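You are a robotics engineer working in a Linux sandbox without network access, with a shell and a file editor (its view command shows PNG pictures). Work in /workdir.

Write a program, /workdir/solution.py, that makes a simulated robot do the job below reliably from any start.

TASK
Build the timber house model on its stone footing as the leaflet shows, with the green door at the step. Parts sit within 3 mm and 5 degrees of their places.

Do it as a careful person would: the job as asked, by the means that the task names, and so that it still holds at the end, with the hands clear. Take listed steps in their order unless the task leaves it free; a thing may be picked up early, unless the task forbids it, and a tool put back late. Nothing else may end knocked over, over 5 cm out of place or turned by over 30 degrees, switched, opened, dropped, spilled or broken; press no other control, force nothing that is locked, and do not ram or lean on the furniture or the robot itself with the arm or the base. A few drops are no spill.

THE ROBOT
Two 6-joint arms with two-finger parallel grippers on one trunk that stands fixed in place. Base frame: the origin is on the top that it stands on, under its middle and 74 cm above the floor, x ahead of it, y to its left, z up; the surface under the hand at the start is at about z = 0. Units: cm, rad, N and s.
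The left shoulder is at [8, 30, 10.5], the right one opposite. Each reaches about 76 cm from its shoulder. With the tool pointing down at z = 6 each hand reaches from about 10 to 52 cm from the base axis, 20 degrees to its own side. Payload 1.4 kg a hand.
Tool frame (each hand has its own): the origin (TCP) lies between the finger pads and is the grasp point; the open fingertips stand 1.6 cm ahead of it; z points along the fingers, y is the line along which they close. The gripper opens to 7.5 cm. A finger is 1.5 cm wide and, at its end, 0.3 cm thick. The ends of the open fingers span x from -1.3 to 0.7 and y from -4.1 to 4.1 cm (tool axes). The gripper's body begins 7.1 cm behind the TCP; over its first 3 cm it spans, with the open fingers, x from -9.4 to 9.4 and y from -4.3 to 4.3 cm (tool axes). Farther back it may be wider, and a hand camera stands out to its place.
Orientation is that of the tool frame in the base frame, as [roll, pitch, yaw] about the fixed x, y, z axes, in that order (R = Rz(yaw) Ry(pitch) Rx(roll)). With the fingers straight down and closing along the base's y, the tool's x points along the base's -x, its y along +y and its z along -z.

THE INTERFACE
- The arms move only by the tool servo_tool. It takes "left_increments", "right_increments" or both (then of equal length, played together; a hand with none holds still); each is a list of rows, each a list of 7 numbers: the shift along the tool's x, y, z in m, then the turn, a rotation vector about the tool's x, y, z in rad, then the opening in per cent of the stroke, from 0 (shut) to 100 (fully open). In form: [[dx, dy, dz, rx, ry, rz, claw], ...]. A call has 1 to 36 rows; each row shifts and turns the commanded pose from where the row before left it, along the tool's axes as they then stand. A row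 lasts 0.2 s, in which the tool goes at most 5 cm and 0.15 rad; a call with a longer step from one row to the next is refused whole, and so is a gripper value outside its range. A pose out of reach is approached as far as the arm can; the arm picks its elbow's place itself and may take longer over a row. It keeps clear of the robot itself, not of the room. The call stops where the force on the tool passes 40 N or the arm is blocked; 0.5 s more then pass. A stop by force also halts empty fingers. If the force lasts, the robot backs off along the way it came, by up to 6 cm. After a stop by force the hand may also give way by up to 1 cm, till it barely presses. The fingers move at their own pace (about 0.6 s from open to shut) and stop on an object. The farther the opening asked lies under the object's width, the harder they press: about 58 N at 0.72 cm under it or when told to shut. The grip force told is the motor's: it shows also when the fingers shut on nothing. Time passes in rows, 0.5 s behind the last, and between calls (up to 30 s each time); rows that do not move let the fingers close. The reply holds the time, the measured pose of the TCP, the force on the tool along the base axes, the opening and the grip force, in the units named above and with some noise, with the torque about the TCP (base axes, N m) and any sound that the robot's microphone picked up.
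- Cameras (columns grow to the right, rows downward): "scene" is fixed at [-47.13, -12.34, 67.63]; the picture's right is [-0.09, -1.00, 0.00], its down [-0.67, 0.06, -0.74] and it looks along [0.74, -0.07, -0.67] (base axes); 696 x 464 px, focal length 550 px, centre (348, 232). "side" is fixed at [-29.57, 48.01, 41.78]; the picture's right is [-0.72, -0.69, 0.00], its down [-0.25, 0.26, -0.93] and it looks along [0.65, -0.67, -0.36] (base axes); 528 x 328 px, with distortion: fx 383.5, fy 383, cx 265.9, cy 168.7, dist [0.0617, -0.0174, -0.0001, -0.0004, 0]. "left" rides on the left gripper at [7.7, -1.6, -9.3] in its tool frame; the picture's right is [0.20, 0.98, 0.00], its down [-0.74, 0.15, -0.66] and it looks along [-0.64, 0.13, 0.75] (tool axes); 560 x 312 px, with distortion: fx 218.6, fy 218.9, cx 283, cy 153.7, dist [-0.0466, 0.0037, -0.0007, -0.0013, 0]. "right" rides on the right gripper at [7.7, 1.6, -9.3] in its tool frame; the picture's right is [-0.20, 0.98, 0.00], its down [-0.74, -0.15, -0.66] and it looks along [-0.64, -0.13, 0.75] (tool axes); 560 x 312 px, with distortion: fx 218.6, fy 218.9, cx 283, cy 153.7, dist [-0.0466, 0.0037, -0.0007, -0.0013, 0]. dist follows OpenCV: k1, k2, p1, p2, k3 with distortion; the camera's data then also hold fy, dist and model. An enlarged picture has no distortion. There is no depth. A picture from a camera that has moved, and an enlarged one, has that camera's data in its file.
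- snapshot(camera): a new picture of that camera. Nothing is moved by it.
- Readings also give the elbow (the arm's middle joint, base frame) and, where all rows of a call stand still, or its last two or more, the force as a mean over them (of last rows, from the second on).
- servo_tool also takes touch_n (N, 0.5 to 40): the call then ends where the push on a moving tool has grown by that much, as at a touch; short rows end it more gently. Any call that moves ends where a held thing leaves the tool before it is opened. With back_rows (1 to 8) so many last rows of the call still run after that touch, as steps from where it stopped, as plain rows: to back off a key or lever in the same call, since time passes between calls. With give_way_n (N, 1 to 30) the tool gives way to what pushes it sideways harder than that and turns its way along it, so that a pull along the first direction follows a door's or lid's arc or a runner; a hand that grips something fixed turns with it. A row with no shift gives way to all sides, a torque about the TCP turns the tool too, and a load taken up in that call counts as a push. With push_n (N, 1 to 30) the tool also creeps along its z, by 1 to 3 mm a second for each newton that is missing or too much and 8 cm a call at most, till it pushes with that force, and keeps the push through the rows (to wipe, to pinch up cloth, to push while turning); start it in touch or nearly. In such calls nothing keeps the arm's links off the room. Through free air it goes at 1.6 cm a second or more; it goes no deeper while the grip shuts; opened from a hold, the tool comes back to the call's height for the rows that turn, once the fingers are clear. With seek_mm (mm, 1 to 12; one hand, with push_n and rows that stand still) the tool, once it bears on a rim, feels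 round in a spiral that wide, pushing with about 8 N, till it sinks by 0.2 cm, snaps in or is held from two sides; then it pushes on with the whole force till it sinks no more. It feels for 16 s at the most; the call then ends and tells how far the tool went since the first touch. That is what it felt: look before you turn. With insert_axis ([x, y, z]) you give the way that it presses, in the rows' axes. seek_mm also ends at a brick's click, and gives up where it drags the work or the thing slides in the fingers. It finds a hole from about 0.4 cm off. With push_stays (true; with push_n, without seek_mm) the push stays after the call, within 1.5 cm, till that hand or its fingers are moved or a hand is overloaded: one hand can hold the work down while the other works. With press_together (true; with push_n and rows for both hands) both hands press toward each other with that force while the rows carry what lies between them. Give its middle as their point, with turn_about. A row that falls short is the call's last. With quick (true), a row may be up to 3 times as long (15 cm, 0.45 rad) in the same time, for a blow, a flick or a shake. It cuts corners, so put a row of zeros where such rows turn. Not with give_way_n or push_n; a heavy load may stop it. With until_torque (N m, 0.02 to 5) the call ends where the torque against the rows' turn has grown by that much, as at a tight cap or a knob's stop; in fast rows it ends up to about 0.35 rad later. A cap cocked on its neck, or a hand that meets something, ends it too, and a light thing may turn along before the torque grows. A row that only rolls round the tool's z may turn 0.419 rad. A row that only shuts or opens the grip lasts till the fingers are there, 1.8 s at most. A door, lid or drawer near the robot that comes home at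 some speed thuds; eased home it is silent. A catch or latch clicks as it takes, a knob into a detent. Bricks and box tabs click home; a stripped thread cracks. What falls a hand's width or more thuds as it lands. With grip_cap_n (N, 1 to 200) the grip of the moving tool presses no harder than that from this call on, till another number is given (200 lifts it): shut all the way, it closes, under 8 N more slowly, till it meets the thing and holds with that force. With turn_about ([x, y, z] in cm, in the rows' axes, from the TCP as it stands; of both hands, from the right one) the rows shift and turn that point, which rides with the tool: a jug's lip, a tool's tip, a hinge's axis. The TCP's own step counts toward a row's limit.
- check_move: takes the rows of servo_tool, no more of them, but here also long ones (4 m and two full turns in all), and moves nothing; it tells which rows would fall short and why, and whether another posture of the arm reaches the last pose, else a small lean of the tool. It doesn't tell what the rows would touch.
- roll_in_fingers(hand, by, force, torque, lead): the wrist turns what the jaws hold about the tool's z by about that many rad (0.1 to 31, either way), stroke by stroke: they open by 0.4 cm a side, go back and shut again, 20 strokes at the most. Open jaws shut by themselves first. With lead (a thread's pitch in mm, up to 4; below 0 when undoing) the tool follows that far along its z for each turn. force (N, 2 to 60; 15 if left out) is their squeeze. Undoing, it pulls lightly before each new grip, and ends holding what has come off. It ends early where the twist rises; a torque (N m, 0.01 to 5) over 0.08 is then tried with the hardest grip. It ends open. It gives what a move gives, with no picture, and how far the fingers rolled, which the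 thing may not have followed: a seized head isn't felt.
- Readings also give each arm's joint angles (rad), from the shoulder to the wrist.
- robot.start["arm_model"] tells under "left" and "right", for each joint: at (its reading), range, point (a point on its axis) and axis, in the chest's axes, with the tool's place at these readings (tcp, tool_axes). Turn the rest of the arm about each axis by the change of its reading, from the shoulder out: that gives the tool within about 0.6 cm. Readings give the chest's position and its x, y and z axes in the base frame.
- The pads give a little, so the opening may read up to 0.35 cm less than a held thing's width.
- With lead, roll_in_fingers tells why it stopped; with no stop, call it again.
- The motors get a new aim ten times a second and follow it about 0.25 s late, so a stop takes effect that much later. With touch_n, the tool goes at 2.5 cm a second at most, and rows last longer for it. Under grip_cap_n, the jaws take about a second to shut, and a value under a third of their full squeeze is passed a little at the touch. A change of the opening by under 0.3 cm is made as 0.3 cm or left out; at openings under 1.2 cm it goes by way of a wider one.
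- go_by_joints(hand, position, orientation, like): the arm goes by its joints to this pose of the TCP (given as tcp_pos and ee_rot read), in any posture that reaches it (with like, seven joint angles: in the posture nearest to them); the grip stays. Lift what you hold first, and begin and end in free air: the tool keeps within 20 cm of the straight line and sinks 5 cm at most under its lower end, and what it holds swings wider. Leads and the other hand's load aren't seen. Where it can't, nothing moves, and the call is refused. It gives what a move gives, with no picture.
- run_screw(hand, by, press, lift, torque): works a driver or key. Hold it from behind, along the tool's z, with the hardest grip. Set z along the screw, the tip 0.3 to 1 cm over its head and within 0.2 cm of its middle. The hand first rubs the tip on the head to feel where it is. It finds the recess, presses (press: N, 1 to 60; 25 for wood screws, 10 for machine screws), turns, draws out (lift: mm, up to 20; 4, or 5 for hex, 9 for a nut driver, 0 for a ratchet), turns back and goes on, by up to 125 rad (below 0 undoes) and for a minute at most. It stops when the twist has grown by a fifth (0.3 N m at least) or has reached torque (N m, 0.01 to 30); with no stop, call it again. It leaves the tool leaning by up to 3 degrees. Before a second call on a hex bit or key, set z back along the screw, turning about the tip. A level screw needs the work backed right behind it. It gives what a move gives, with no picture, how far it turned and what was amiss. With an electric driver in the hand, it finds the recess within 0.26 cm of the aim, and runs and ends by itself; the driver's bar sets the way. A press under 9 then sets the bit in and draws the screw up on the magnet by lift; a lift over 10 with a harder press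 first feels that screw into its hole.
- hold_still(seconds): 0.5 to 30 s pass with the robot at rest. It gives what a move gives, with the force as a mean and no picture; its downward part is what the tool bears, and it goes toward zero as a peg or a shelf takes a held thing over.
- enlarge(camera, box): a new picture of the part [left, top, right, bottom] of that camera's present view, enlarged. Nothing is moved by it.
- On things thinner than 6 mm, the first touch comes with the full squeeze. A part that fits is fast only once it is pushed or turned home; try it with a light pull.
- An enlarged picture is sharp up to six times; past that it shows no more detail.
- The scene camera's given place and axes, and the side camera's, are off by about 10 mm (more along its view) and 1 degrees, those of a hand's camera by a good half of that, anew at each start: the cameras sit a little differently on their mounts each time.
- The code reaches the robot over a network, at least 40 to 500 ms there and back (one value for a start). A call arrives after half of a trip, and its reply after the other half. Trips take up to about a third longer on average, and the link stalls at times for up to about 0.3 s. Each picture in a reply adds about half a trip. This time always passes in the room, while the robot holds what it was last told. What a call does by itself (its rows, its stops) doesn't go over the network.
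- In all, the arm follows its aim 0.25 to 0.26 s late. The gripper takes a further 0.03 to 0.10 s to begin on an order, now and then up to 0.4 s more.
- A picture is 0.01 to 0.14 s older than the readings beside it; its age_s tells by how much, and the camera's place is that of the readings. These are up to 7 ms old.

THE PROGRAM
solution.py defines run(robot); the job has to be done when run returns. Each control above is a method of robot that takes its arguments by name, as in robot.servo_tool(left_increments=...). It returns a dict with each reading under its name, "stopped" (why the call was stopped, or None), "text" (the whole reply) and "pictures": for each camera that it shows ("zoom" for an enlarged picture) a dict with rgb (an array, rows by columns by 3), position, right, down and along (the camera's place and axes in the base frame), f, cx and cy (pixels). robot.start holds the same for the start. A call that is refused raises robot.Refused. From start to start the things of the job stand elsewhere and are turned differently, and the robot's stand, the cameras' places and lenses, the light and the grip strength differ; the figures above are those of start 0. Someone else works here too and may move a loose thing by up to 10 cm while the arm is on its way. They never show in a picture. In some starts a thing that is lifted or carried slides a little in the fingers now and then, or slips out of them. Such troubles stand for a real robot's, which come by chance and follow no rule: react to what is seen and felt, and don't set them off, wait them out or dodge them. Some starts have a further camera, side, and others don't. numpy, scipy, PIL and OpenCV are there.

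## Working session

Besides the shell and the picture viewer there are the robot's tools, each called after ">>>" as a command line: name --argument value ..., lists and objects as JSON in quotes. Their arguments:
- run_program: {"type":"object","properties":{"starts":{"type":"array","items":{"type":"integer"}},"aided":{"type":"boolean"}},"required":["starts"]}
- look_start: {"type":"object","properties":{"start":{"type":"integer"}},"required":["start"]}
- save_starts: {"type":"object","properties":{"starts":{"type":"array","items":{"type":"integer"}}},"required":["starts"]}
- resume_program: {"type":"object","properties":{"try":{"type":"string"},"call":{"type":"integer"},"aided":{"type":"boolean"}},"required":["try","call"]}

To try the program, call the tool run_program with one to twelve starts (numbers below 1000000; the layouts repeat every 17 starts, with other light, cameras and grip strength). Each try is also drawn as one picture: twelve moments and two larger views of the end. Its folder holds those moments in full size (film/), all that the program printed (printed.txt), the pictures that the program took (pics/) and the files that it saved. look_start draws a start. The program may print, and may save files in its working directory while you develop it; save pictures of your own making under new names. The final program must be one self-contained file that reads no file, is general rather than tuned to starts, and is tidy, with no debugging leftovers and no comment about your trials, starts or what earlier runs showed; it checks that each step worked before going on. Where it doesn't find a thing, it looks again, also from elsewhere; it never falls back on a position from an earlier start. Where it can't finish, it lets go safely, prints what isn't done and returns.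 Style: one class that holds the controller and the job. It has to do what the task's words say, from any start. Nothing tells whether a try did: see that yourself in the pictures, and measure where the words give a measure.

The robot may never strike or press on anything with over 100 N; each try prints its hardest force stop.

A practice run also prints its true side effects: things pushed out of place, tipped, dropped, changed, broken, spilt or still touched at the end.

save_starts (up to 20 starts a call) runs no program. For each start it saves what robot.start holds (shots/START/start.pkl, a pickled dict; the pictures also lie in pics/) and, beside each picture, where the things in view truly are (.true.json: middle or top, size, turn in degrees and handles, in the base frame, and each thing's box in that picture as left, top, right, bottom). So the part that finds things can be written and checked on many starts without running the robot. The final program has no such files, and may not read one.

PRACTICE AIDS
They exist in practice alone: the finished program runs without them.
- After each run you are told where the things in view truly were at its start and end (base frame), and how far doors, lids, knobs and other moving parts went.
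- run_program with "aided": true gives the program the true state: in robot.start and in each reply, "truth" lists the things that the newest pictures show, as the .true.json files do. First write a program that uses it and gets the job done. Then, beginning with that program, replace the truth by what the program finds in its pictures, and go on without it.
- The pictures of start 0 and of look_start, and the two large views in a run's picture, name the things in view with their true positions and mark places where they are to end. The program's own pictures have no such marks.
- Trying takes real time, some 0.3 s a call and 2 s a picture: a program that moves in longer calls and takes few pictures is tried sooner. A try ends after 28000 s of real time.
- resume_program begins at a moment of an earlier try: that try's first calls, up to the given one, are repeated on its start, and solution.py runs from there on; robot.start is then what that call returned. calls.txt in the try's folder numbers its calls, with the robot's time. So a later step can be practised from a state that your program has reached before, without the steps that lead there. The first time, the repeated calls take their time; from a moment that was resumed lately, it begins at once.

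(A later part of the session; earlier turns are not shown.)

```bash
cd /workdir && cat src/a_math.py src/b_pic.py
```

```text
"""Build the timber house model with two arms and their cameras.

The parts are known solids. A Kalman filter fits their edges to the pictures and so
estimates both where they are and how far the arms' readings are off. Each part is
looked at, picked with a grasp that also suits its place, lined up by eye, lowered
and checked. Units: cm, rad, N.
"""
import contextlib
import itertools
from types import SimpleNamespace as Record

import cv2
import numpy as np
from scipy.linalg import block_diag
from scipy.ndimage import distance_transform_edt, gaussian_filter1d, maximum_filter, maximum_filter1d
from scipy.sparse.csgraph import dijkstra
from scipy.spatial import ConvexHull
from scipy.spatial.distance import cdist
from scipy.spatial.transform import Rotation

DEG = np.pi / 180
UP = np.array([0.0, 0.0, 1.0])


# ---------------------------------------------------------------- rigid motions

def turn(axis, angle):
    angle = np.asarray(angle, float)
    pose = np.zeros(angle.shape + (4, 4)) + np.eye(4)
    i, j = (axis + 1) % 3, (axis + 2) % 3
    pose[..., i, i] = pose[..., j, j] = np.cos(angle)
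    pose[..., j, i], pose[..., i, j] = np.sin(angle), -np.sin(angle)
    return pose


def shift(x=0.0, y=0.0, z=0.0):
    offset = np.stack(np.broadcast_arrays(x, y, z), -1)
    pose = np.zeros(offset.shape[:-1] + (4, 4)) + np.eye(4)
    pose[..., :3, 3] = offset
    return pose


def frame(axes, origin=(0, 0, 0)):
    """The pose whose x, y and z axes lie nearest to the three given ones."""
    left, _, right = np.linalg.svd(np.transpose(axes))
    pose = shift(*origin)
    pose[:3, :3] = left @ right
    return pose


def inv(pose):
    return np.linalg.inv(pose)


def apply(pose, points):
    return points @ np.swapaxes(pose[..., :3, :3], -1, -2) + pose[..., None, :3, 3]


def from_twist(twist):
    pose = shift(*twist[:3])
    pose[:3, :3] = Rotation.from_rotvec(twist[3:]).as_matrix()
    return pose


def to_twist(pose):
    return np.r_[pose[:3, 3], Rotation.from_matrix(pose[:3, :3]).as_rotvec()]


def angle_of(pose):
    return np.arccos(np.clip((np.trace(pose, axis1=-2, axis2=-1) - 2) / 2, -1, 1))


def nudged(pose, twist):
    """The pose moved by a twist that is given along the base's axes, about the pose's origin."""
    return shift(*pose[:3, 3]) @ from_twist(twist) @ shift(*-pose[:3, 3]) @ pose


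def adjoint(pose):
    """Takes a small twist in the pose's own axes to the base frame."""
    rotation = pose[:3, :3]
    lever = np.cross(pose[:3, 3], rotation.T).T
    return np.block([[rotation, lever], [np.zeros((3, 3)), rotation]])


def along(ways, lengths):
    """Shifts by these lengths along these ways."""
    return shift(*np.moveaxis(np.asarray(lengths)[..., None] * ways, -1, 0))


def unit(vectors):
    return vectors / np.maximum(np.linalg.norm(vectors, axis=-1, keepdims=True), 1e-9)


# ---------------------------------------------------------------- the robot

JOINT_AXES = (2, 1, 1, 1, 0, 2)
JOINT_OFFSETS = shift(np.array([0, 2, 0, -6, 0, 0]), 0, np.array([0, 0, 26.4, 24.5, 7.4, 0]))
TCP = shift(4.4, 0, 16.62)
LOWER = np.array([-2.583, -1.536, 0.035, -1.536, -1.536, -2.059])
UPPER = np.array([2.583, 2.059, 3.054, 1.536, 1.536, 2.059])
FRICTION = np.array([0.006, 0.010, 0.012, 0.005, 0.010, 0.010])  # how far a joint trails its aim
LEAD = np.array([0.0035, 0.010, 0.0055, 0.005, 0.005, 0.0045])  # by how much its aim must lead a moving joint
LEAD_BIAS = np.array([0, -0.003, 0.0045, -0.004, 0, 0])
SIDEWAYS = np.array([True, False, False, False, True, True])    # the joints that rest in a plumb move
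LINK_MASSES = np.array([0, 1.47, 0.98, 0.47, 0.4, 0.7])
LINK_CENTRES = np.array([[0, 0, 0], [0, 0, 13], [-5, 0, 12], [0, 0, 5], [0, 0, 2], [0.5, 0, 6]])
LEVERS = np.array([40, 40, 35, 22, 18, 10])                     # how far the hand moves for a joint's turn
PARKED = np.array([0, -0.35, 1.3, 1.45, 0, 0])
MARGIN = 2.0                                                    # kept around the arm on its way
OVERHANG = 16                                                   # how far the hands go beyond the things
STROKE = 7.5
EMPTY = 0.25                                                    # fingers this close hold nothing
ROW_UNITS = np.array([100, 100, 100, 1, 1, 1])

# What the filter learns of an arm, six numbers each: (expected value, spread).
ARM_ERRORS = (
    ([0, 0.005, 0, 0, 0, 0], [0.015, 0.025, 0.025, 0.045, 0.045, 0.045]),        # joint zeros
    ([0, 0.0012, 0.0004, 0.006, 0.013, 0], [1e-4, 1e-3, 1e-3, 6e-3, 0.01, 1e-4]),  # sag per N m
    ([0.45, 0.07, 0.05, 0.1, 0.08, 0.14], [0.15, 0.06, 0.06, 0.1, 0.08, 0.1]),  # play per lag
    ([0] * 6, [0.001, 0.001, 0.0012, 0.0015, 0.0015, 0.0015]),                  # the rest
    ([0, 0, 0, 0, -0.012, 0], [0.9, 0.5, 0.35, 0.009, 0.013, 0.002]),           # shoulder's place
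    ([0] * 6, [0.45, 0.45, 0.9, 0.01, 0.01, 0.01]),                             # camera's mount
)

# The robot's bulk as balls (x, y, z, radius), link by link.
LINK_BALLS = (
    [(0, 0, -6, 3.9), (2, 0, 0, 3.7)],
    [(0, 0, z, 3.8) for z in (5, 9, 13, 17, 21)] + [(0, 0, 26.4, 5)],
    [(-4, 0, 3, 4.8), (-6, 0, 24.5, 4.5)] + [(-6, 0, z, 3.7) for z in (7, 11, 15, 19)],
    [(-3.5, 0, 2, 3.8), (-5, 0, 7.4, 4.2)],
    [(0, 0, 0, 4)],
)
HAND_BALLS = ([(x, y, -7.5, 1.7) for x in (-8.4, -5.8, -3.2, -0.6) for y in (-3.4, -1.1, 1.1, 3.4)]
              + [(-4.4, 0, z, 3.4) for z in (-11, -14)] + [(-8.4, 0, -9.8, 1.8)]
              + [(x, 0, -11.8, 1.3) for x in (0, 2, 4, 6)])
FINGER_ROWS = ((1.3, -0.9, 0.3), (0.7, -1.5, 0.36), (0, -2.2, 0.46), (-0.8, -3, 0.6),  # z, far x, radius
               (-1.8, -4, 0.8), (-3, -5.4, 1), (-4.5, -8, 1.3), (-6, -9.6, 1.5))
FINGER_BALLS = np.array([(x, r, z, r) for z, far, r in FINGER_ROWS
                         for x in np.linspace(0.7 - r, far + r, 2 + int((0.7 - far - 2 * r) / (1.3 * r)))])
STAND_BALLS = np.array([(0, 0, 2, 5), (0, 0, 8, 4), (-13, 0, 65, 7.5)]  # the mast and the arms' feet
                       + [(max(-0.38 * (z - 8), -15), 0, z, 2.7) for z in range(12, 61, 3)]
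                       + [(x, y0 + y, -0.8, 2.3) for x in (4, 8) for y0 in (-30, 30) for y in (-8.5, -6, 6, 8.5)])


def link_poses(angles):
    """The six links in the shoulder's frame; the angles may come in any array of sixes."""
    poses, pose = [], np.eye(4)
    for k, axis in enumerate(JOINT_AXES):
        pose = pose @ JOINT_OFFSETS[k] @ turn(axis, angles[..., k])
        poses.append(pose)
    return np.stack(poses, -3)


def forward(angles):
    return link_poses(angles)[..., 5, :, :] @ TCP


def inverse(pose):
    """Joint angles for tool poses in the shoulder's frame; nan where out of reach."""
    upper, fore, bend = 26.4, np.hypot(24.5, 6), np.arctan2(6, 24.5)
    wrist = (pose @ inv(TCP))[..., :3, 3]
    pan = np.arctan2(wrist[..., 1], wrist[..., 0])
    rest = turn(2, -pan) @ pose
    pitch = np.arctan2(rest[..., 0, 2], rest[..., 2, 2]) % (2 * np.pi)
    out = np.hypot(wrist[..., 0], wrist[..., 1]) - 2 - 7.4 * np.sin(pitch)
    up = wrist[..., 2] - 7.4 * np.cos(pitch)
    cosine = (out ** 2 + up ** 2 - upper ** 2 - fore ** 2) / (2 * upper * fore)
    elbow = np.arccos(np.where(np.abs(cosine) < 1, cosine, np.nan))
    lean = np.arctan2(out, up) - np.arctan2(fore * np.sin(elbow), upper + fore * cosine)
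    return np.stack([pan, lean, elbow + bend, pitch - lean - elbow - bend,
                     -np.arcsin(np.clip(rest[..., 1, 2], -1, 1)),
                     np.arctan2(rest[..., 1, 0], rest[..., 1, 1])], -1)


def joint_room(angles):
    """How far the angles are from joint limits and from a straight or locked arm."""
    room = np.minimum(angles - LOWER, UPPER - angles) - [0, 0, 0.45, 0, 0.2, 0]
    wrist = link_poses(angles)[..., 4, :2, 3]
    off_axis = (wrist[..., 0] * np.cos(angles[..., 0]) + wrist[..., 1] * np.sin(angles[..., 0]) - 9) / 20
    return np.nan_to_num(np.minimum(room.min(-1), off_axis), nan=-1)


def efforts(path):
    """How many rows each step along a path of joint angles takes at an even pace."""
    poses = forward(path)
    steps = inv(poses[:-1]) @ poses[1:]
    return np.maximum(np.linalg.norm(steps[:, :3, 3], axis=1) / 3.6, angle_of(steps) / 0.12)


def gravity_torques(angles):
    poses = link_poses(angles)
    centres = apply(poses, LINK_CENTRES[:, None])[..., 0, :]
    torques = []
    for k, axis in enumerate(JOINT_AXES):
        lever = LINK_MASSES[k:] @ (centres[..., k:, :] - poses[..., k, None, :3, 3])
        torques.append((np.cross(lever, [0, 0, -0.0981]) * poses[..., k, :3, axis]).sum(-1))
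    return np.stack(torques, -1)


# ---------------------------------------------------------------- the parts

CREAM, BLACK, PINE, BROWN, RED, WHITE, GREEN, GREY = range(8)
PAINTS = (  # hue, least and most brightness, tolerance
    ((1, 0.92, 0.785), 18, 250, 0.035), ((1, 0.97, 0.97), 0, 48, 0.12),
    ((1, 0.77, 0.48), 18, 255, 0.06), ((1, 0.58, 0.32), 6, 190, 0.06),
    ((1, 0.25, 0.22), 6, 190, 0.13), ((1, 0.99, 0.97), 75, 255, 0.035),
    ((0.35, 1, 0.5), 12, 160, 0.15), ((1, 1, 1), 28, 255, 0.04))


def box(x0, x1, y0, y1, z0, z1):
    return np.array(list(itertools.product((x0, x1), (y0, y1), (z0, z1))), float)


def block(half_x, half_y, z0, z1, x=0.0):
    return box(x - half_x, x + half_x, -half_y, half_y, z0, z1)


def prism(axis, start, end, outline):
    return np.array([np.insert(np.array(p, float), axis, t) for p in outline for t in (start, end)])


def rod(x, *rings):
    return np.array([(x + r * np.cos(a), r * np.sin(a), z) for z, r in rings
                     for a in np.arange(12) * np.pi / 6])


def footing_solids():
    solids = [(block(4.97, 8, 0.8, 2), CREAM)]
    for side in (-1, 1):
        span = (0, 6 * side - 1.03, 6 * side + 1.03)
        solids.append((box(7.03 * side, 10 * side, -8, 8, 0.8, 2), CREAM))
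        solids.append((prism(*span, [(s * y, z) for s in (-1, 1)
                                     for y, z in ((2.96, 0.8), (2.96, 1.86), (2.85, 2))]), CREAM))
        solids += [(prism(*span, [(8 * s, 0.8), (8 * s, 2), (5.15 * s, 2), (5.04 * s, 1.86),
                                  (5.04 * s, 0.8)]), CREAM) for s in (-1, 1)]
    return solids + [(block(10, 8, 0, 0.8), BLACK), (box(-1.78, 1.78, -7.38, -5.82, 2, 2.5), PINE)]


def post_solids():
    lip = [(-1, 0), (-0.355, 0), (-0.355, 7.65), (-0.5, 7.8), (-1, 7.8)]
    corner = np.vstack([box(0.355, 1, 0.355, 1, 0, 7.65), box(0.5, 1, 0.5, 1, 7.8, 7.8)[::2]])
    return [(box(-1, 0.5, -1, 0.5, 0, 7.8), BROWN), (prism(0, 0.5, 1, lip), BROWN),
            (prism(1, 0.5, 1, lip), BROWN), (corner, BROWN),
            (rod(0, (7.8, 0.355), (9.45, 0.355), (9.8, 0.2)), PINE)]


def wall_solids(half_length, *windows):
    return [(block(half_length, 0.3, 0, 6.5), RED)] + [(block(1.12, 0.305, 2.44, 5.09, x), GREY) for x in windows]


def gable_solids():
    return [(block(1, 5.8, 0, 1.2), BROWN), (block(0.4, 0.65, 1.2, 3.45), RED)] + [
        (prism(0, -0.4, 0.4, [(0.65 * s, 1.2), (5.8 * s, 1.2), (0.8 * s, 4.7), (0.65 * s, 4.55)]), RED)
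        for s in (-1, 1)]


def roof_solids():
    return [(block(8.6, 0.9, 5, 6.4), BLACK)] + [
        (prism(0, -8.6, 8.6, [(7.17 * s, 0), (7.18 * s, 0.62), (0.9 * s, 5), (0.6 * s, 4.53)]), BLACK)
        for s in (-1, 1)]


def rack_solids():
    cuts = [-9.85] + [y + 0.38 * s for y in SLOTS for s in (-1, 1)] + [9.85]
    return [(block(4.48, 9.85, 0, 0.6), PINE)] + [
        (box(-4.48, 4.48, a, b, 0.6, 2.2), PINE) for a, b in zip(cuts[::2], cuts[1::2])]


SLOTS = (-8.25, -2.75, 2.75, 8.25)
SOLIDS = {  # each thing as convex solids with their paints; the origin is the middle of its foot
    "footing": footing_solids(),
    "post": post_solids(),
    "end wall": wall_solids(3.425, 0),
    "window wall": wall_solids(5.425, -2.2, 2.2),
    "door wall": wall_solids(5.425, -3.2, 3.2) + [(block(1.41, 0.305, 0.01, 5.33), GREY),
                                                  (block(1.1, 0.31, 0.02, 5.04), GREEN)],
    "plate": [(block(7.6, 0.985, 0, 1), PINE)] + [(rod(x, (-0.005, 0.425), (1.005, 0.425)), BLACK)
                                                  for x in (-6, 6)],
    "gable": gable_solids(),
    "ridge beam": [(block(7.8, 0.6, 0.62, 2), PINE), (block(5.55, 0.6, 0, 0.62), PINE),
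                   (block(0.4, 0.4, 2, 5.2), PINE)],
    "roof": roof_solids(),
    "chimney": [(block(1.1, 1.1, 0, 3), WHITE), (block(0.46, 0.46, -0.005, 3.005), BLACK)],
    "rack": rack_solids(),
    "full rack": rack_solids() + [(box(-3.425, 3.425, y - 0.3, y + 0.3, 0.6, 7.1), RED) for y in SLOTS],
    "leaflet": [(prism(0, -21, 21, [(-9.65, 0), (-9.3, 0), (6, 26.5), (5.65, 26.5)]), WHITE),
                (block(21, 9.65, 0, 0.3), WHITE)]
    + [(prism(0, x - 0.15, x + 0.15, [(-9.2, 0.3), (9.65, 0.3), (1, 18)]), WHITE) for x in (-10.7, 10.7)],
}


def depths(shape, points):
    """For each point and solid: how far outside of it the point lies (at least)."""
    return np.maximum.reduceat(points @ shape.planes[:, :3].T + shape.planes[:, 3], shape.first, axis=-1)


def make_shape(kind):
    """The faces of a thing, and points along its edges."""
    planes, paints, points, ways, lengths = [], [], [], [], []
    for corners, paint in SOLIDS[kind]:
        faces = np.unique(ConvexHull(corners).equations.round(6), axis=0)
        planes.append(faces)
        paints += [paint] * len(faces)
        on_face = np.abs(corners @ faces[:, :3].T + faces[:, 3]) < 1e-4
        for i, j in itertools.combinations(range(len(corners)), 2):
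            if (on_face[i] & on_face[j]).sum() >= 2:
                edge = corners[j] - corners[i]
                count = int(np.clip(round(np.linalg.norm(edge) / 0.25), 1, 60))
                points += list(corners[i] + np.outer(np.arange(count) + 0.5, edge / count))
                ways += [unit(edge)] * count
                lengths += [np.linalg.norm(edge)] * count
    corners = np.vstack([c for c, _ in SOLIDS[kind]])
    sizes = [len(p) for p in planes]
    shape = Record(planes=np.vstack(planes), first=np.cumsum([0] + sizes[:-1]), paints=np.array(paints),
                   solid=np.repeat(np.arange(len(sizes)), sizes), corners=corners,
                   solids=SOLIDS[kind], low=corners.min(0), high=corners.max(0))
    shape.middle, shape.radius = (shape.low + shape.high) / 2, np.linalg.norm(shape.high - shape.low) / 2

    # Keep only edges that show: not those buried, or where two solids of one paint lie flush.
    points, ways, lengths = np.array(points), np.array(ways), np.array(lengths)
    across = unit(np.cross(ways, [0.31, 0.52, 0.79]))
    around = np.arange(24)[:, None, None] * np.pi / 12
    depth = depths(shape, points + 0.003 * (across * np.cos(around) + np.cross(ways, across) * np.sin(around)))
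    inside, paint = depth.min(-1) < 0, shape.paints[shape.first][depth.argmin(-1)]
    mixed = np.where(inside, paint, -1).max(0) > np.where(inside, paint, 99).min(0)
    shows = np.flatnonzero((inside.sum(0) < 24) & ((inside.sum(0) != 12) | mixed))
    shows = shows[np.sort(np.unique((points[shows] * 20).round(), axis=0, return_index=True)[1])]
< truncated lines 328-371 >
...3] @ pose[:3, :3].T
        slope = rays[near] @ normals.T + 1e-12
        reach = (normals @ pose[:3, 3] - shape.planes[:, 3]) / slope
        entering = np.where(slope < 0, reach, -1e9)
        enter = np.maximum.reduceat(entering, shape.first, axis=1)
        leave = np.minimum.reduceat(np.where(slope > 0, reach, 1e9), shape.first, axis=1)
        enter[(enter > leave) | (enter < 0)] = 1e9
        nearer = enter.min(1) < hit.depth[near]
        near, enter = near[nearer], enter[nearer]
        face = np.where(shape.solid == enter.argmin(1)[:, None], entering[nearer], -1e9).argmax(1)
        hit.depth[near], hit.paint[near], hit.normal[near] = enter.min(1), shape.paints[face], normals[face]
    return hit


def distance(scene, points, limit=9.0):
    """How far the points are from the scene at least, up to the limit."""
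    flat = points.reshape(-1, 3)
    least = np.full(len(flat), limit)
    for shape, pose in scene:
        middle = pose[:3, :3] @ shape.middle + pose[:3, 3]
        near = np.flatnonzero(((flat - middle) ** 2).sum(1) < (shape.radius + limit) ** 2)
        local = apply(inv(pose), flat[near])
        rough = np.linalg.norm(np.maximum(np.abs(local - shape.middle) - shape.high + shape.middle, 0), axis=1)
        close = rough < least[near]
        fine = depths(shape, local[close]).min(-1)
        near = near[close]
        least[near] = np.minimum(least[near], np.where(fine > 0, np.maximum(fine, rough[close]), fine))
    return least.reshape(points.shape[:-1])


# ---------------------------------------------------------------- the job

STEPS = [(kind, shift(x, y, z) @ turn(2, yaw * DEG)) for kind, x, y, z, yaw in (  # in the footing's frame
    ("post", -6, 4, 0.8, 270), ("post", 6, 4, 0.8, 180), ("post", -6, -4, 0.8, 0), ("post", 6, -4, 0.8, 90),
    ("window wall", 0, 4, 2, 0), ("end wall", -6, 0, 2, 90), ("end wall", 6, 0, 2, 90),
    ("door wall", 0, -4, 2, 0), ("plate", 0, 4, 8.6, 0), ("plate", 0, -4, 8.6, 0),
    ("gable", -6, 0, 9.6, 0), ("gable", 6, 0, 9.6, 0), ("ridge beam", 0, 0, 12.4, 0),
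    ("roof", 0, 0, 9.8, 0), ("chimney", 0, 0, 16.2, 0))]
TIP = np.array([-0.3, 0, 1.3])  # the middle of the fingertips
ACROSS_X, ACROSS_Y, ACROSS_Z = turn(2, np.pi / 2), np.eye(4), turn(0, np.pi / 2)


def make_part(symmetry, passes, enters, grips, makeshifts=()):
    """How a part is handled.

    It looks the same so many times in a turn. Coming down to its place, it passes the top of what is
    around it at one height and enters its fit at another. Each grip gives a frame whose y is the line
    along which the fingers close, the width there, places for the fingertips, the best first, and skews
    that closing the fingers will undo. Makeshift grips only serve to pick up a part that has fallen over.
    """
    grasps = []
    for number, (closing, width, places, *skews) in enumerate([*grips, *makeshifts]):
        for place, skew, flip, tilt in itertools.product(places, (0, *skews), (0, 180), np.arange(48) * 7.5 * DEG):
            corner = 0.55 * abs(np.sin(tilt)) * (1 if np.cos(tilt) < 0.2 else -1)
            pose = shift(*place) @ closing @ shift(z=corner) @ turn(2, (flip + skew) * DEG) @ turn(1, tilt)
            drawback = 0.08 * np.linalg.norm(np.subtract(place, places[0])) + 0.1 * abs(skew)
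            grasps.append((pose @ shift(*-TIP), closing[:3, 1], width, drawback, number < len(grips) and not skew))
    poses, normals, widths, drawbacks, firm = map(np.array, zip(*grasps))
    return Record(turns=turn(2, np.arange(symmetry) * 2 * np.pi / symmetry), passes=passes, enters=enters,
                  grasps=poses, normals=normals, widths=widths, drawbacks=drawbacks, firm=firm)


def way_out(tools, slant):
    """The ways by which tools leave their grasps: up across the closing line, and by the slant to the tool's back."""
    closing, back = tools[..., :3, 1], -tools[..., :3, 2]
    up = unit(UP - closing * np.where(np.abs(closing[..., 2:]) > 0.1, closing[..., 2:], 0))
    return unit(up + slant * unit(back - up * (back * up).sum(-1, keepdims=True)))


def along_x(offsets, *heights, across=(0,)):
    return [(x, y, z) for z in heights for offset in offsets for x in {offset, -offset} for y in across]


def wall_part(*offsets):
    return make_part(2, 8.6, 6.6, [(ACROSS_Y, 0.6, along_x([0, *offsets], 4.2, 2.75))],
                     [(ACROSS_Z, 6.5, along_x([0, offsets[-1]], 3.25, across=(-0.12, 0.12)))])


PARTS = {
    "post": make_part(1, 1.2, 1.2, [(closing, 2, along_x([0], 4.8, 6)) for closing in (ACROSS_X, ACROSS_Y)]),
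    "end wall": wall_part(1, 2.3),
    "window wall": wall_part(2.5),
    "door wall": wall_part(2.5),
    "plate": make_part(2, 2, 2, [(ACROSS_Y, 1.97, along_x([0, 2, 4], 0.5))], [(ACROSS_Z, 1, along_x([0, 4], 0.5))]),
    "gable": make_part(2, 1, 1, [(ACROSS_X, 0.8, [(0, y, 2.35) for y in (0, -1.2, 1.2)])],
                       [(ACROSS_X @ ACROSS_Z, 1.2,
                         [(x, y, 0.6) for y in (0, -3.5, 3.5) for x in (-0.82, 0.82)])]),
    "ridge beam": make_part(2, 1.9, 1.9, [(ACROSS_Y, 1.2, along_x([0, 2, 4], 0.8))],
                            [(ACROSS_Z, 2, along_x([2.5, 4.5], 1))]),
    "roof": make_part(2, 7.85, 2.9, [(ACROSS_Y, 1.8, along_x([0, 2.5, 5], 5.55), -15, 15)],
                      [(turn(0, 55 * DEG * side), 0.52, along_x([0, 5.5], 1.7, across=[5.15 * side]))
                       for side in (-1, 1)]),
    "chimney": make_part(4, 1.4, 1.4, [(closing, 2.2, along_x([0], 1, 1.5)) for closing in (ACROSS_X, ACROSS_Y)]),
}
LOOSE_HEIGHT = 11  # no loose part stands higher
HOVER = 1.8      # how far above its first obstacle a hand or part arrives
LEEWAY = 1.8     # how much wider than a part the fingers open
GRIP_FORCE = 35
TOUCH_FORCE = 14  # ends a move down
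SLANTS = (0, 1.7)  # how far aside a hand may set out, for each cm above a grasp
DETOUR = 12  # what a change of grasp costs, against the ease of grasps


# ---------------------------------------------------------------- pictures

def paint_table():
    """How well each colour, in steps of four, fits each paint."""
    colours = np.stack(np.meshgrid(*[np.arange(2, 256, 4.0)] * 3, indexing="ij"), -1).reshape(-1, 3)
    size = np.linalg.norm(colours, axis=1)
    fits = []
    for hue, least, most, tolerance in PAINTS:
        brightness = np.clip(colours @ hue / np.dot(hue, hue), least, most)
        miss = np.linalg.norm(colours - np.outer(brightness, hue), axis=1)
        fits.append(np.exp(-0.5 * (miss / (4 + tolerance * size)) ** 2))
    return np.stack(fits, -1).astype(np.float32)


PAINT_FIT = paint_table()
PAINT_SHARE = PAINT_FIT ** 2 / (0.7 * PAINT_FIT ** 2 + 0.01 + (PAINT_FIT ** 2 @ [0.3, 0.3, 0.3, 0.3, 0.3, 0, 0, 1])[:, None])
REACH = 24                                    # how far from an expected edge it is sought, px
OFFSETS = np.arange(-REACH, REACH + 0.1, 0.5)


def colour_index(rgb):
    level = np.clip(rgb, 0, 255).astype(np.int32) >> 2
    return (level[..., 0] << 12) + (level[..., 1] << 6) + level[..., 2]


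def project(view, points):
    return view.centre + view.focal * points[..., :2] / np.maximum(points[..., 2:], 0.1)


def rays_through(view, pixels):
    return np.c_[(pixels - view.centre) / view.focal, np.ones(len(pixels))]


def in_sight(view, points, border=3):
    """Which points (camera frame) are in the picture and not behind the robot."""
    pixels = project(view, points)
    size = np.array(view.rgb.shape[1::-1])
    within = (points[..., 2] > 2) & (pixels > border).all(-1) & (pixels < size - 1 - border).all(-1)
    column, row = np.moveaxis(np.clip(pixels, 0, size - 1).astype(int), -1, 0)
    return within & (view.robot_depth[row, column] > points[..., 2])


def ball_depths(view, balls):
    """A picture of how near the balls (camera frame) come."""
    depth = np.full(view.rgb.shape[:2], 1e3, np.float32)
    for ball in balls[np.argsort(-balls[:, 2])]:
        centre, radius = ball[:3], ball[3]
        pixel = project(view, centre)
        if centre[2] > radius + 1 and np.abs(pixel).max() < 3000:
            size = view.focal * radius * np.linalg.norm(centre) / centre[2] ** 2 + 2
            cv2.circle(depth, pixel.astype(int), int(size), float(centre[2] - radius - 1.5), -1)
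    return depth


def edge_points(view, scene, wanted, coarse):
    """Points on those edges of the wanted things of a scene (camera frame) that should show clearly."""
    found = []
    for index in wanted:
        shape, pose = scene[index]
        points = apply(pose, shape.points)
        stride = int(max(1, 4 * coarse * points[:, 2].mean() / (0.25 * view.focal)))
        pick = np.arange(0, len(points), stride)
        pick = pick[in_sight(view, points[pick])]
        found.append(np.c_[points[pick], shape.ways[pick] @ pose[:3, :3].T, shape.steps[pick] * stride,
                           shape.lengths[pick], np.full(len(pick), index)])
    found = np.vstack(found)
    found = found[cast(scene, found[:, :3] / found[:, 2:3]).depth > found[:, 2] - 0.04]
    points, ways, steps, lengths = found[:, :3], found[:, 3:6], found[:, 6], found[:, 7]
    pixels = project(view, points)
    runs = (project(view, points + 0.01 * ways) - pixels) * 100
    normals = unit(runs)[:, ::-1] * [-1, 1]
    sides = [cast(scene, rays_through(view, pixels + gap * coarse * normals)) for gap in (-2.2, -0.4, 0.4, 2.2)]

    def alike(a, b):
        smooth = ((a.normal * b.normal).sum(1) > 0.5) & (np.abs(a.depth - b.depth) < 1)
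        return (a.paint == b.paint) & (smooth | (a.paint < 0))

    keep = alike(*sides[:2]) & alike(*sides[2:]) & ~alike(*sides[1:3])
    weights = np.minimum(2 * steps / np.clip(lengths, 0.8, 5),
                         np.minimum(steps * np.linalg.norm(runs, axis=1) / (8 * coarse), 0.7))
    return Record(points=points[keep], pixels=pixels[keep], normals=normals[keep], weights=weights[keep],
                  paints=np.c_[sides[1].paint, sides[2].paint][keep], thing=found[keep, 8].astype(int))


def edge_profiles(view, edges, coarse):
    """Across each edge point: how much each place looks like that edge, and where steps in colour lie."""
    image = view.rgb.astype(np.float32)
    if coarse > 1:
        image = cv2.GaussianBlur(image, (0, 0), 0.6 * coarse)
    line = edges.pixels[:, None] + coarse * OFFSETS[:, None] * edges.normals[:, None]
    colours = 0
    for aside in (-1.5, 0, 1.5):
        places = (line + aside * coarse * edges.normals[:, None, ::-1] * [1, -1]).astype(np.float32)
        colours += cv2.remap(image, places, None, cv2.INTER_CUBIC, borderMode=cv2.BORDER_REPLICATE) / 3
    slope = 2 * np.linalg.norm(gaussian_filter1d(colours, 2, axis=1, order=1, mode="nearest"), axis=2)
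    likeness = np.minimum(slope / (2.5 + 0.05 * colours.max(2)), 1) ** 2
    index = colour_index(colours)
    for side, way in ((0, -1), (1, 1)):
        own, other = edges.paints[:, side, None], edges.paints[:, 1 - side, None]
        fit = np.where(own >= 0, PAINT_FIT[index, own], 1 - 0.7 * PAINT_FIT[index, other] * (other != WHITE))
        beside = np.clip(np.arange(len(OFFSETS)) + way * np.array([[3], [6]]), 0, len(OFFSETS) - 1)
        likeness *= 0.1 + 0.9 * np.sqrt(fit[:, beside].max(1))
    before, after = np.roll(slope, 1, 1), np.roll(slope, -1, 1)
    peaks = (slope >= before) & (slope > after)
    peaks[:, [0, -1]] = False
    fraction = 0.5 * (before - after) / np.minimum(before - 2 * slope + after, -1e-6)
    return likeness * peaks, OFFSETS + 0.5 * np.clip(fraction, -1, 1)


def best_shifts(modes, likeness, weights, random):
    """Random search for the mix of modes (px per spread) that lays the most points on their edges."""
    rows = np.arange(len(modes))[:, None]
    mean, spread = np.zeros(modes.shape[1]), np.eye(modes.shape[1]) * 1.2
    for _ in range(9):
        tries = mean[:, None] + spread @ random.normal(size=(len(mean), 500))
        blur = np.clip(0.3 * np.sqrt(((modes @ spread) ** 2).sum(1).mean()), 0.8, 4)
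        wide = gaussian_filter1d(maximum_filter1d(likeness, int(2 * blur) * 2 + 1, axis=1), 2 * blur, axis=1)
        column = np.clip((modes @ tries + REACH) * 2 + 0.5, 0, len(OFFSETS) - 1).astype(int)
        best = tries[:, np.argsort(0.5 * (tries ** 2).sum(0) - 2 * weights @ wide[rows, column])[:30]]
        mean = best.mean(1)
        spread = np.linalg.cholesky(0.7 * np.atleast_2d(np.cov(best)) + 0.2 * spread @ spread.T)
    return mean


def paint_evidence(view, paint, scene):
    """For each pixel, how likely it shows this paint and whether it counts: it doesn't on the known scene."""
    grey = (PAINT_FIT[colour_index(view.rgb), GREY] > 0.5) & (view.rgb.min(-1) > 60) & (view.robot_depth > 900)
    table = np.median(np.vstack([view.rgb[grey], [120] * 3]), axis=0)
    index = colour_index(view.rgb * (table.mean() / table))
    if paint == WHITE:  # white is told from the grey table by its brightness alone
        brighter = np.log(view.rgb.mean(-1) / table.mean() + 0.01)
        share = np.sqrt(PAINT_FIT[index, GREY]) * np.clip(0.3 + 1.5 * brighter, 0, 1)
        share = cv2.morphologyEx(share, cv2.MORPH_CLOSE, np.ones((15, 15)))  # print and holes count as white
    else:
        share = PAINT_SHARE[index, paint]
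    evidence = np.dstack([share, np.ones_like(share)]).astype(np.float32)
    for shape, pose in scene:
        for corners, _ in shape.solids:
            corners = apply(pose, corners)
            if corners[:, 2].min() > 1:
                cv2.fillConvexPoly(evidence, cv2.convexHull(project(view, corners).round().astype(np.int32)), (0, 0))
    return evidence


def level_cuts(scene, cell):
    """Level cuts through things as (height, paint, kernel): positive in that paint, negative around it."""
    solids = [(apply(pose, corners), paint) for shape, pose in scene for corners, paint in shape.solids]
    radius = max(np.linalg.norm(corners[:, :2], axis=1).max() for corners, _ in solids)
    size = 2 * int((radius + 2) / cell) + 1
    y, x = (np.mgrid[:3 * size, :3 * size].reshape(2, -1) - 1.5 * size + 0.5) * cell / 3
    top = cast([(shape, shift(z=-900) @ pose) for shape, pose in scene], np.c_[x, y, np.full(len(x), -900)] / 900)
    cuts, contrast = [], 0.75 if radius > 20 else 1
    for paint in set(top.paint) - {-1, GREY}:
        heights = np.hstack([corners[:, 2] for corners, own in solids if own == paint])
        for height in np.linspace(heights.max() - 0.3, heights.min() + 0.3, min(1 + int(np.ptp(heights) / 2.2), 4)):
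            area = ((top.paint == paint) & (top.depth < 900 - height)).reshape(size, 3, size, 3).mean((1, 3))
            if area.any():
                around = maximum_filter(area > 0, 2 * int(1.5 / cell) + 3) & ~maximum_filter(area > 0.4, 3)
                weight = min(np.sqrt(area.sum()) * cell, 6)
                cuts.append((height, paint, weight * (area / area.sum() - contrast * around / around.sum())))
    total = sum(kernel.clip(0).sum() for _, _, kernel in cuts)
    return [(height, paint, (kernel / total).astype(np.float32)) for height, paint, kernel in cuts]
```

```bash
cd /workdir && sed -n 326,373p src/a_math.py; cat src/c_filter.py
```

```text
    shows = np.flatnonzero((inside.sum(0) < 24) & ((inside.sum(0) != 12) | mixed))
    shows = shows[np.sort(np.unique((points[shows] * 20).round(), axis=0, return_index=True)[1])]
    shape.points, shape.ways, shape.lengths = points[shows], ways[shows], lengths[shows]
    shape.steps = shape.lengths / np.clip((shape.lengths / 0.25).round(), 1, 60)
    shape.skin = shape.points[np.unique((shape.points / 1.2).round(), axis=0, return_index=True)[1]]
    if kind == "footing":  # the sockets' walls lie in deep shade
        upright = np.abs(shape.planes[:, 2]) < 0.1
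        shape.paints[upright & (np.abs(shape.planes[:, 3]) < 7.5) & (shape.paints == CREAM)] = BLACK
    return shape


SHAPES = {kind: make_shape(kind) for kind in SOLIDS}
FALLEN = {"gable": [(1, 99.7)], "roof": [(0, 136.6), (1, 90), (0, 180)], "footing": [], "leaflet": [],
          "rack": [], "full rack": []}


def resting(shape, turned):
    """The thing turned about its middle and laid on the table at the origin."""
    pose = turned @ shift(*-shape.middle)
    return shift(z=-apply(pose, shape.corners)[:, 2].min()) @ pose


def fallen_rests(kind):
    """The ways in which a thing can lie when it does not stand upright."""
    return [resting(SHAPES[kind], turn(axis, angle * DEG)) for axis, angle in FALLEN.get(kind, [(0, 90)])]


def lookalikes(kind, pose):
    """The pose, and others that the paints alone do not tell from it."""
    yaws = {"post": (0, 30, 60), "chimney": (0, 30, 60), "leaflet": (0, 180)}.get(kind, [0])
    if pose[2, 2] < 0.9:
        yaws = (0, 90, 180, 270) if kind == "end wall" else (0, 180)
    middle = shift(*apply(pose, SHAPES[kind].middle[None])[0])
    return [middle @ turn(2, yaw * DEG) @ inv(middle) @ pose for yaw in yaws]


def cast(scene, rays):
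    """Where rays from the origin first meet the scene, a list of (shape, pose)."""
    hit = Record(depth=np.full(len(rays), 1e3), paint=np.full(len(rays), -1), normal=np.zeros((len(rays), 3)))
    headings = unit(rays)
    for shape, pose in scene:
        middle = pose[:3, :3] @ shape.middle + pose[:3, 3]
        near = np.flatnonzero(middle @ middle - (headings @ middle) ** 2 < shape.radius ** 2)
        if not len(near):
            continue
        normals = shape.planes[:, :3] @ pose[:3, :3].T
        slope = rays[near] @ normals.T + 1e-12
        reach = (normals @ pose[:3, 3] - shape.planes[:, 3]) / slope


# ---------------------------------------------------------------- the builder

# Spreads of a pose: x, y, z in cm, then turns about these axes.
ON_TABLE = np.array([0.5, 0.5, 0.002, 1e-4, 1e-4, 0.1])
IN_SLOT = np.array([0.4, 0.03, 0.01, 0.01, 0.001, 0.008])
IN_HAND = np.array([0.15, 0.03, 0.15, 0.012, 0.03, 0.012])
SLID = np.array([0.35, 0.04, 0.35, 0.015, 0.09, 0.015])
SET_DOWN = np.array([0.1, 0.1, 0.1, 0.015, 0.015, 0.02])
FALLING = np.array([5, 5, 2, 1, 1, 1])
NOWHERE = shift(z=-500)
STOCK = {"footing": 1, "roof": 1, "plate": 2, "ridge beam": 1, "leaflet": 1, "end wall": 2, "window wall": 1,
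         "door wall": 1, "gable": 2, "post": 4, "chimney": 1}
SURE = 8  # support from the edges that leaves no doubt of a find


class HouseBuilder:
    def __init__(self, robot):
        self.robot = robot
        self.random = np.random.default_rng(0)
        self.cov = np.zeros((0, 0))
        self.things = []
        self.troubles = 0  # since the last move that went well
        self.attempts = []  # the arm and the tool's pose of each move that failed since a part was last put in
        self.stances = []  # those of earlier views that are still in use
        self.arms = [self.make_arm("left", 1), self.make_arm("right", -1)]
        self.cameras = {arm.name: arm for arm in self.arms}
        for name in sorted(set(robot.start["pictures"]) & {"scene", "side"}):
            picture = robot.start["pictures"][name]
            self.cameras[name] = Record(
                name=name, errors=np.zeros(6), at=self.add_states([1, 1, 2, 0.018, 0.018, 0.018]), lens=picture,
                mount=frame([picture[axis] for axis in ("right", "down", "along")], picture["position"]))
        self.fixed = list(self.cameras.values())[2:]
        self.take_readings(robot.start, fresh=True)
        self.headroom = 26.5  # the hands stay this high until all things are found
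        self.spread = 49  # how far from the footing the parts are sought
        self.mark_bounds()

    def make_arm(self, name, side):
        expected, spread = np.concatenate(ARM_ERRORS, axis=1)
        mount = frame([[0.203 * side, 0.979, 0], [-0.739, 0.153 * side, -0.657], [-0.643, 0.134 * side, 0.754]],
                      (7.7, -1.6 * side, -9.3))
        return Record(name=name, side=side, shoulder=shift(6, 30 * side, 10.5), mount=mount, errors=expected,
                      at=self.add_states(spread), lens=self.robot.start["pictures"][name], claw=100, held=None,
                      grasp=None, stance=None, leads=[], sinks=[0], way=UP)

    # ------------------------------------------------------------ what is known, and how well

    def add_states(self, spread):
        at = slice(len(self.cov), len(self.cov) + len(spread))
        self.cov = block_diag(self.cov, np.diag(np.square(spread)))
        return at

    def add_thing(self, kind, pose=NOWHERE, spread=ON_TABLE):
        thing = Record(kind=kind, shape=SHAPES[kind], at=self.add_states(spread), sure=True, step=None, spots=[],
                       grooves=np.zeros(2))
        self.things.append(thing)
        self.attach(thing, None, pose, spread)
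        return thing

    def remove(self, item):
        """Strike a thing or a kept stance from the filter."""
        self.things = [t for t in self.things if t is not item]
        self.stances = [s for s in self.stances if s is not item]
        self.cov = np.delete(np.delete(self.cov, item.at, 0), item.at, 1)
        for later in self.things + self.stances:
            if later.at.start > item.at.start:
                later.at = slice(later.at.start - 6, later.at.stop - 6)

    def keep(self, view):
        """Keep a view for use after its arm has moved on: it gets small errors of its own."""
        view.stance = Record(**vars(view.stance), errors=np.zeros(6), at=self.add_states([0.12] * 3 + [0.003] * 3))
        self.stances.append(view.stance)
        return view

    def discard(self, views):
        for view in views:
            if view.stance:
                self.remove(view.stance)

    def attach(self, thing, parent, pose, spread):
        """From now on the thing goes with the parent: the table (None), another thing or an arm."""
        thing.parent, thing.local, thing.spread = parent, pose, spread
        thing.pivot = shift(*TIP) if hasattr(parent, "shoulder") else shift(*pose[:3, 3])
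        self.cov[thing.at, :] = self.cov[:, thing.at] = 0
        self.doubt(thing, spread)

    def doubt(self, thing, spread):
        self.cov[thing.at, thing.at] += np.diag(np.square(spread))

    def belief(self):
        return (self.cov.copy(), [(c, c.errors.copy()) for c in [*self.cameras.values(), *self.stances]],
                [(t, vars(t).copy()) for t in self.things])

    def restore(self, belief):
        self.cov = belief[0].copy()
        for camera, errors in belief[1]:
            camera.errors = errors.copy()
        for thing, fields in belief[2]:
            vars(thing).update(fields)

    def correct(self, change):
        for camera in [*self.cameras.values(), *self.stances]:
            camera.errors = camera.errors + change[camera.at]
        for thing in self.things:
            thing.local = thing.pivot @ from_twist(change[thing.at]) @ inv(thing.pivot) @ thing.local

    def take_readings(self, reply, fresh=False):
        """Note how the arms stand; fresh, where that is also what they are told to hold."""
        for arm in self.arms:
            pose = shift(*reply[arm.name + "_tcp_pos"])
            pose[:3, :3] = Rotation.from_euler("xyz", reply[arm.name + "_ee_rot"]).as_matrix()
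            read = inverse(inv(arm.shoulder) @ pose)
            if fresh is True or fresh is arm:
                arm.aim, arm.command = read, forward(read)
            if arm.stance:
                self.forget(arm, np.abs(read - arm.stance.read).max() / 0.15)
            arm.stance = Record(read=read, torque=gravity_torques(read), gap=reply[arm.name + "_finger_gap"],
                                lag=np.clip(read - arm.aim, -1.3 * FRICTION, 1.3 * FRICTION))
            arm.force = np.array(reply[arm.name + "_force"])

    def forget(self, arm, amount):
        """The small errors that follow no rule change as the arm moves."""
        rest, kept = np.arange(18, 24), np.exp(-amount)
        arm.errors[rest] *= kept
        rest += arm.at.start
        self.cov[rest, :] *= kept
        self.cov[:, rest] *= kept
        self.cov[rest, rest] += (1 - kept ** 2) * np.square(ARM_ERRORS[3][1])

    def shoulder(self, arm):
        return arm.shoulder @ from_twist(arm.errors[24:30])

    def angles(self, arm, stance=None):
        """The true joint angles."""
        stance = stance or arm.stance
        zero, sag, play, rest = arm.errors[:24].reshape(4, 6)
        return stance.read + zero + sag * stance.torque + play * stance.lag + rest

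    def locate(self, item, stance=None):
        """The pose of a thing or an arm's tool, and its twist for each of the filter's numbers."""
        slopes = np.zeros((6, len(self.cov)))
        if item is None:
            return np.eye(4), slopes
        if hasattr(item, "shoulder"):
            stance, shoulder = stance or item.stance, self.shoulder(item)
            links = shoulder @ link_poses(self.angles(item, stance))
            axes = links[range(6), :3, JOINT_AXES]
            twists = np.vstack([np.cross(links[:, :3, 3], axes).T, axes.T])
            slopes[:, item.at][:, :30] = np.hstack([twists, twists * stance.torque, twists * stance.lag, twists,
                                                    adjoint(shoulder)])
            return links[5] @ TCP, slopes
        pose, slopes = self.locate(item.parent)
        slopes[:, item.at] = adjoint(pose @ item.pivot)
        return pose @ item.local, slopes

    def pose(self, item):
        return self.locate(item)[0]

    def viewpoint(self, camera, stance=None):
        pose, slopes = self.locate(camera if hasattr(camera, "shoulder") else None, stance)
        pose = pose @ camera.mount @ from_twist(camera.errors[-6:])
        slopes[:, camera.at][:, -6:] = adjoint(pose)
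        if hasattr(stance, "errors"):
            pose = pose @ from_twist(stance.errors)
            slopes[:, stance.at] = adjoint(pose)
        return pose, slopes

    def vagueness(self, slopes, point):
        """The spread along each axis of a point that moves with these slopes."""
        moves = slopes[:3] + np.cross(slopes[3:].T, point).T
        return np.sqrt(((moves @ self.cov) * moves).sum(1))

    def held(self):
        return [arm.held for arm in self.arms if arm.held]

    def all_but(self, things):
        return [thing for thing in self.things if not any(thing is other for other in things)]

    def scene(self, without=(), seen_from=np.eye(4)):
        return [(thing.shape, inv(seen_from) @ self.pose(thing)) for thing in self.all_but(without)]

    def hand_balls(self, arm, gap):
        lens = arm.mount @ from_twist(arm.errors[-6:]) @ [0, 0, -1.2, 1]
        finger = FINGER_BALLS + [0, gap / 2, 0, 0]
        return np.vstack([finger, finger * [1, -1, 1, 1], [*lens[:3], 2.1], HAND_BALLS])

    def balls(self, arm, angles, gap):
        """Centres and radii of the balls that make up an arm, fingers first."""
        links = self.shoulder(arm) @ link_poses(angles)
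        groups = [(links[..., 5, :, :] @ TCP, self.hand_balls(arm, gap))]
        groups += [(links[..., k, :, :], np.array(LINK_BALLS[k])) for k in range(4, -1, -1)]
        return (np.concatenate([apply(pose, balls[:, :3]) for pose, balls in groups], -2),
                np.concatenate([balls[:, 3] for _, balls in groups]))

    def standing_balls(self, arm):
        return np.column_stack(self.balls(arm, self.angles(arm), arm.stance.gap))

    # ------------------------------------------------------------ seeing

    def make_view(self, camera, picture, balls=None):
        view = Record(camera=camera, stance=getattr(camera, "stance", None), rgb=picture["rgb"],
                      focal=picture["f"], centre=np.array([picture["cx"], picture["cy"]]) - 0.5)
        if balls is None:
            balls = np.vstack([STAND_BALLS] + [self.standing_balls(arm) for arm in self.arms])
        balls[:, :3] = apply(inv(self.viewpoint(camera)[0]), balls[:, :3])
        view.robot_depth = ball_depths(view, balls)
        return view

    def pixel_slopes(self, view, points, directions, owners):
        """How points (camera frame) of things move in the picture along directions, for each filter number."""
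        pose, own = self.viewpoint(view.camera, view.stance)
        push = np.c_[directions, -(directions * points[:, :2]).sum(1) / points[:, 2]] * view.focal / points[:, 2:]
        push = push @ pose[:3, :3].T
        wrench = np.c_[push, np.cross(apply(pose, points), push)]
        slopes = np.zeros((len(points), len(self.cov)))
        for index in set(owners):
            slopes[owners == index] = wrench[owners == index] @ (self.locate(self.things[index])[1] - own)
        return slopes

    def evidence(self, view, wanted, cov):
        """The edges of the wanted things in a view, at a scale that suits the doubt."""
        pose = self.viewpoint(view.camera, view.stance)[0]
        scene = self.scene(seen_from=pose)
        coarse = 1.0
        while True:
            edges = edge_points(view, scene, wanted, coarse)
            if len(edges.points) < 4:
                return None
            slopes = self.pixel_slopes(view, edges.points, edges.normals, edges.thing) / coarse
            doubt = np.percentile(np.sqrt(((slopes @ cov) * slopes).sum(1)), 90)
            if doubt < 0.4 * REACH or coarse > 1:
                break
            coarse = min(doubt / (0.35 * REACH), 4)
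        likeness, places = edge_profiles(view, edges, coarse)
        grounded = (apply(pose, edges.points)[:, 2] < 0.15) & (edges.paints.min(1) < 0)
        noise = 0.35 ** 2 + (0.012 * view.focal / coarse / edges.points[:, 2]) ** 2
        plain = edges.paints[:, 0] != edges.paints[:, 1]
        return Record(slopes=slopes, likeness=likeness, places=places, thing=edges.thing,
                      weights=edges.weights * np.where(grounded, 0.3, 1), noise=noise * np.where(grounded, 4, 1),
                      telling=np.where(plain, 1, 0.4), coarse=np.full(len(slopes), coarse))

    def fit(self, views, things=None):
        """Fit the things and the cameras to the views.

        Each thing is left with .shown, how much of its edges should show, and .match, the share that does.
        """
        wanted = [k for k, t in enumerate(self.things) if things is None or any(t is w for w in things)]
        for index in wanted:
            self.things[index].shown = self.things[index].match = 0.0
        prior, cov, moved = inv(self.cov), self.cov, np.zeros(len(self.cov))
        for attempt in range(5):
            found = [e for e in (self.evidence(view, wanted, cov) for view in views) if e]
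            if not found:
                return
            edges = Record(**{key: np.concatenate([vars(e)[key] for e in found]) for key in vars(found[0])})
            step = self.search(edges, cov)
            rows = np.arange(len(edges.slopes))
            for gate in (2.5, 1.8, 1.3, 1.1, 1.1):
                gate = gate * np.sqrt(edges.noise + 0.88)
                misses = edges.places - (edges.slopes @ step)[:, None]
                scores = edges.likeness * np.exp(-0.5 * (misses / gate[:, None]) ** 2)
                nearest = scores.argmax(1)
                weights = edges.weights * scores[rows, nearest] / edges.noise
                weights /= 1 + misses[rows, nearest] ** 2 / (4 * edges.noise)
                gained = edges.slopes.T @ (weights[:, None] * edges.slopes)
                step = np.linalg.solve(prior + gained,
                                       edges.slopes.T @ (weights * edges.places[rows, nearest]) - prior @ moved)
            self.correct(step)
            moved += step
            cov = inv(prior + gained / 4)
            if np.abs(edges.slopes @ step).max() < 3 and edges.coarse.max() == 1:
                break
        cov = inv(prior + gained)
        self.cov = (cov + cov.T) / 2
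        hits = [np.minimum(2 * (edges.likeness * np.exp(-0.5 * ((misses - aside) / gate[:, None]) ** 2)).max(1), 1)
                for aside in (0, -10, -5, 5, 10)]
        chance = 0.8 * np.mean(hits[1:], axis=0)
        for index in wanted:
            weights = edges.weights * edges.telling * (edges.thing == index)
            thing = self.things[index]
            thing.shown = weights @ (1 - chance)
            thing.match = weights @ (hits[0] - chance) / max(thing.shown, 1e-6)

    def search(self, edges, cov):
        """A first guess at the correction, where the doubt spans more than a pixel or so."""
        root = np.linalg.cholesky((cov + cov.T) / 2)
        pick = slice(None, None, 1 + len(edges.slopes) // 500)
        modes, weights = edges.slopes[pick] @ root, edges.weights[pick] * pick.step
        power, ways = np.linalg.eigh(modes.T @ (weights[:, None] * modes))
        ways = ways[:, power > 15][:, -14:]
        if not ways.size:
            return np.zeros(len(cov))
        return root @ ways @ best_shifts(modes @ ways, edges.likeness[pick], weights, self.random)
```

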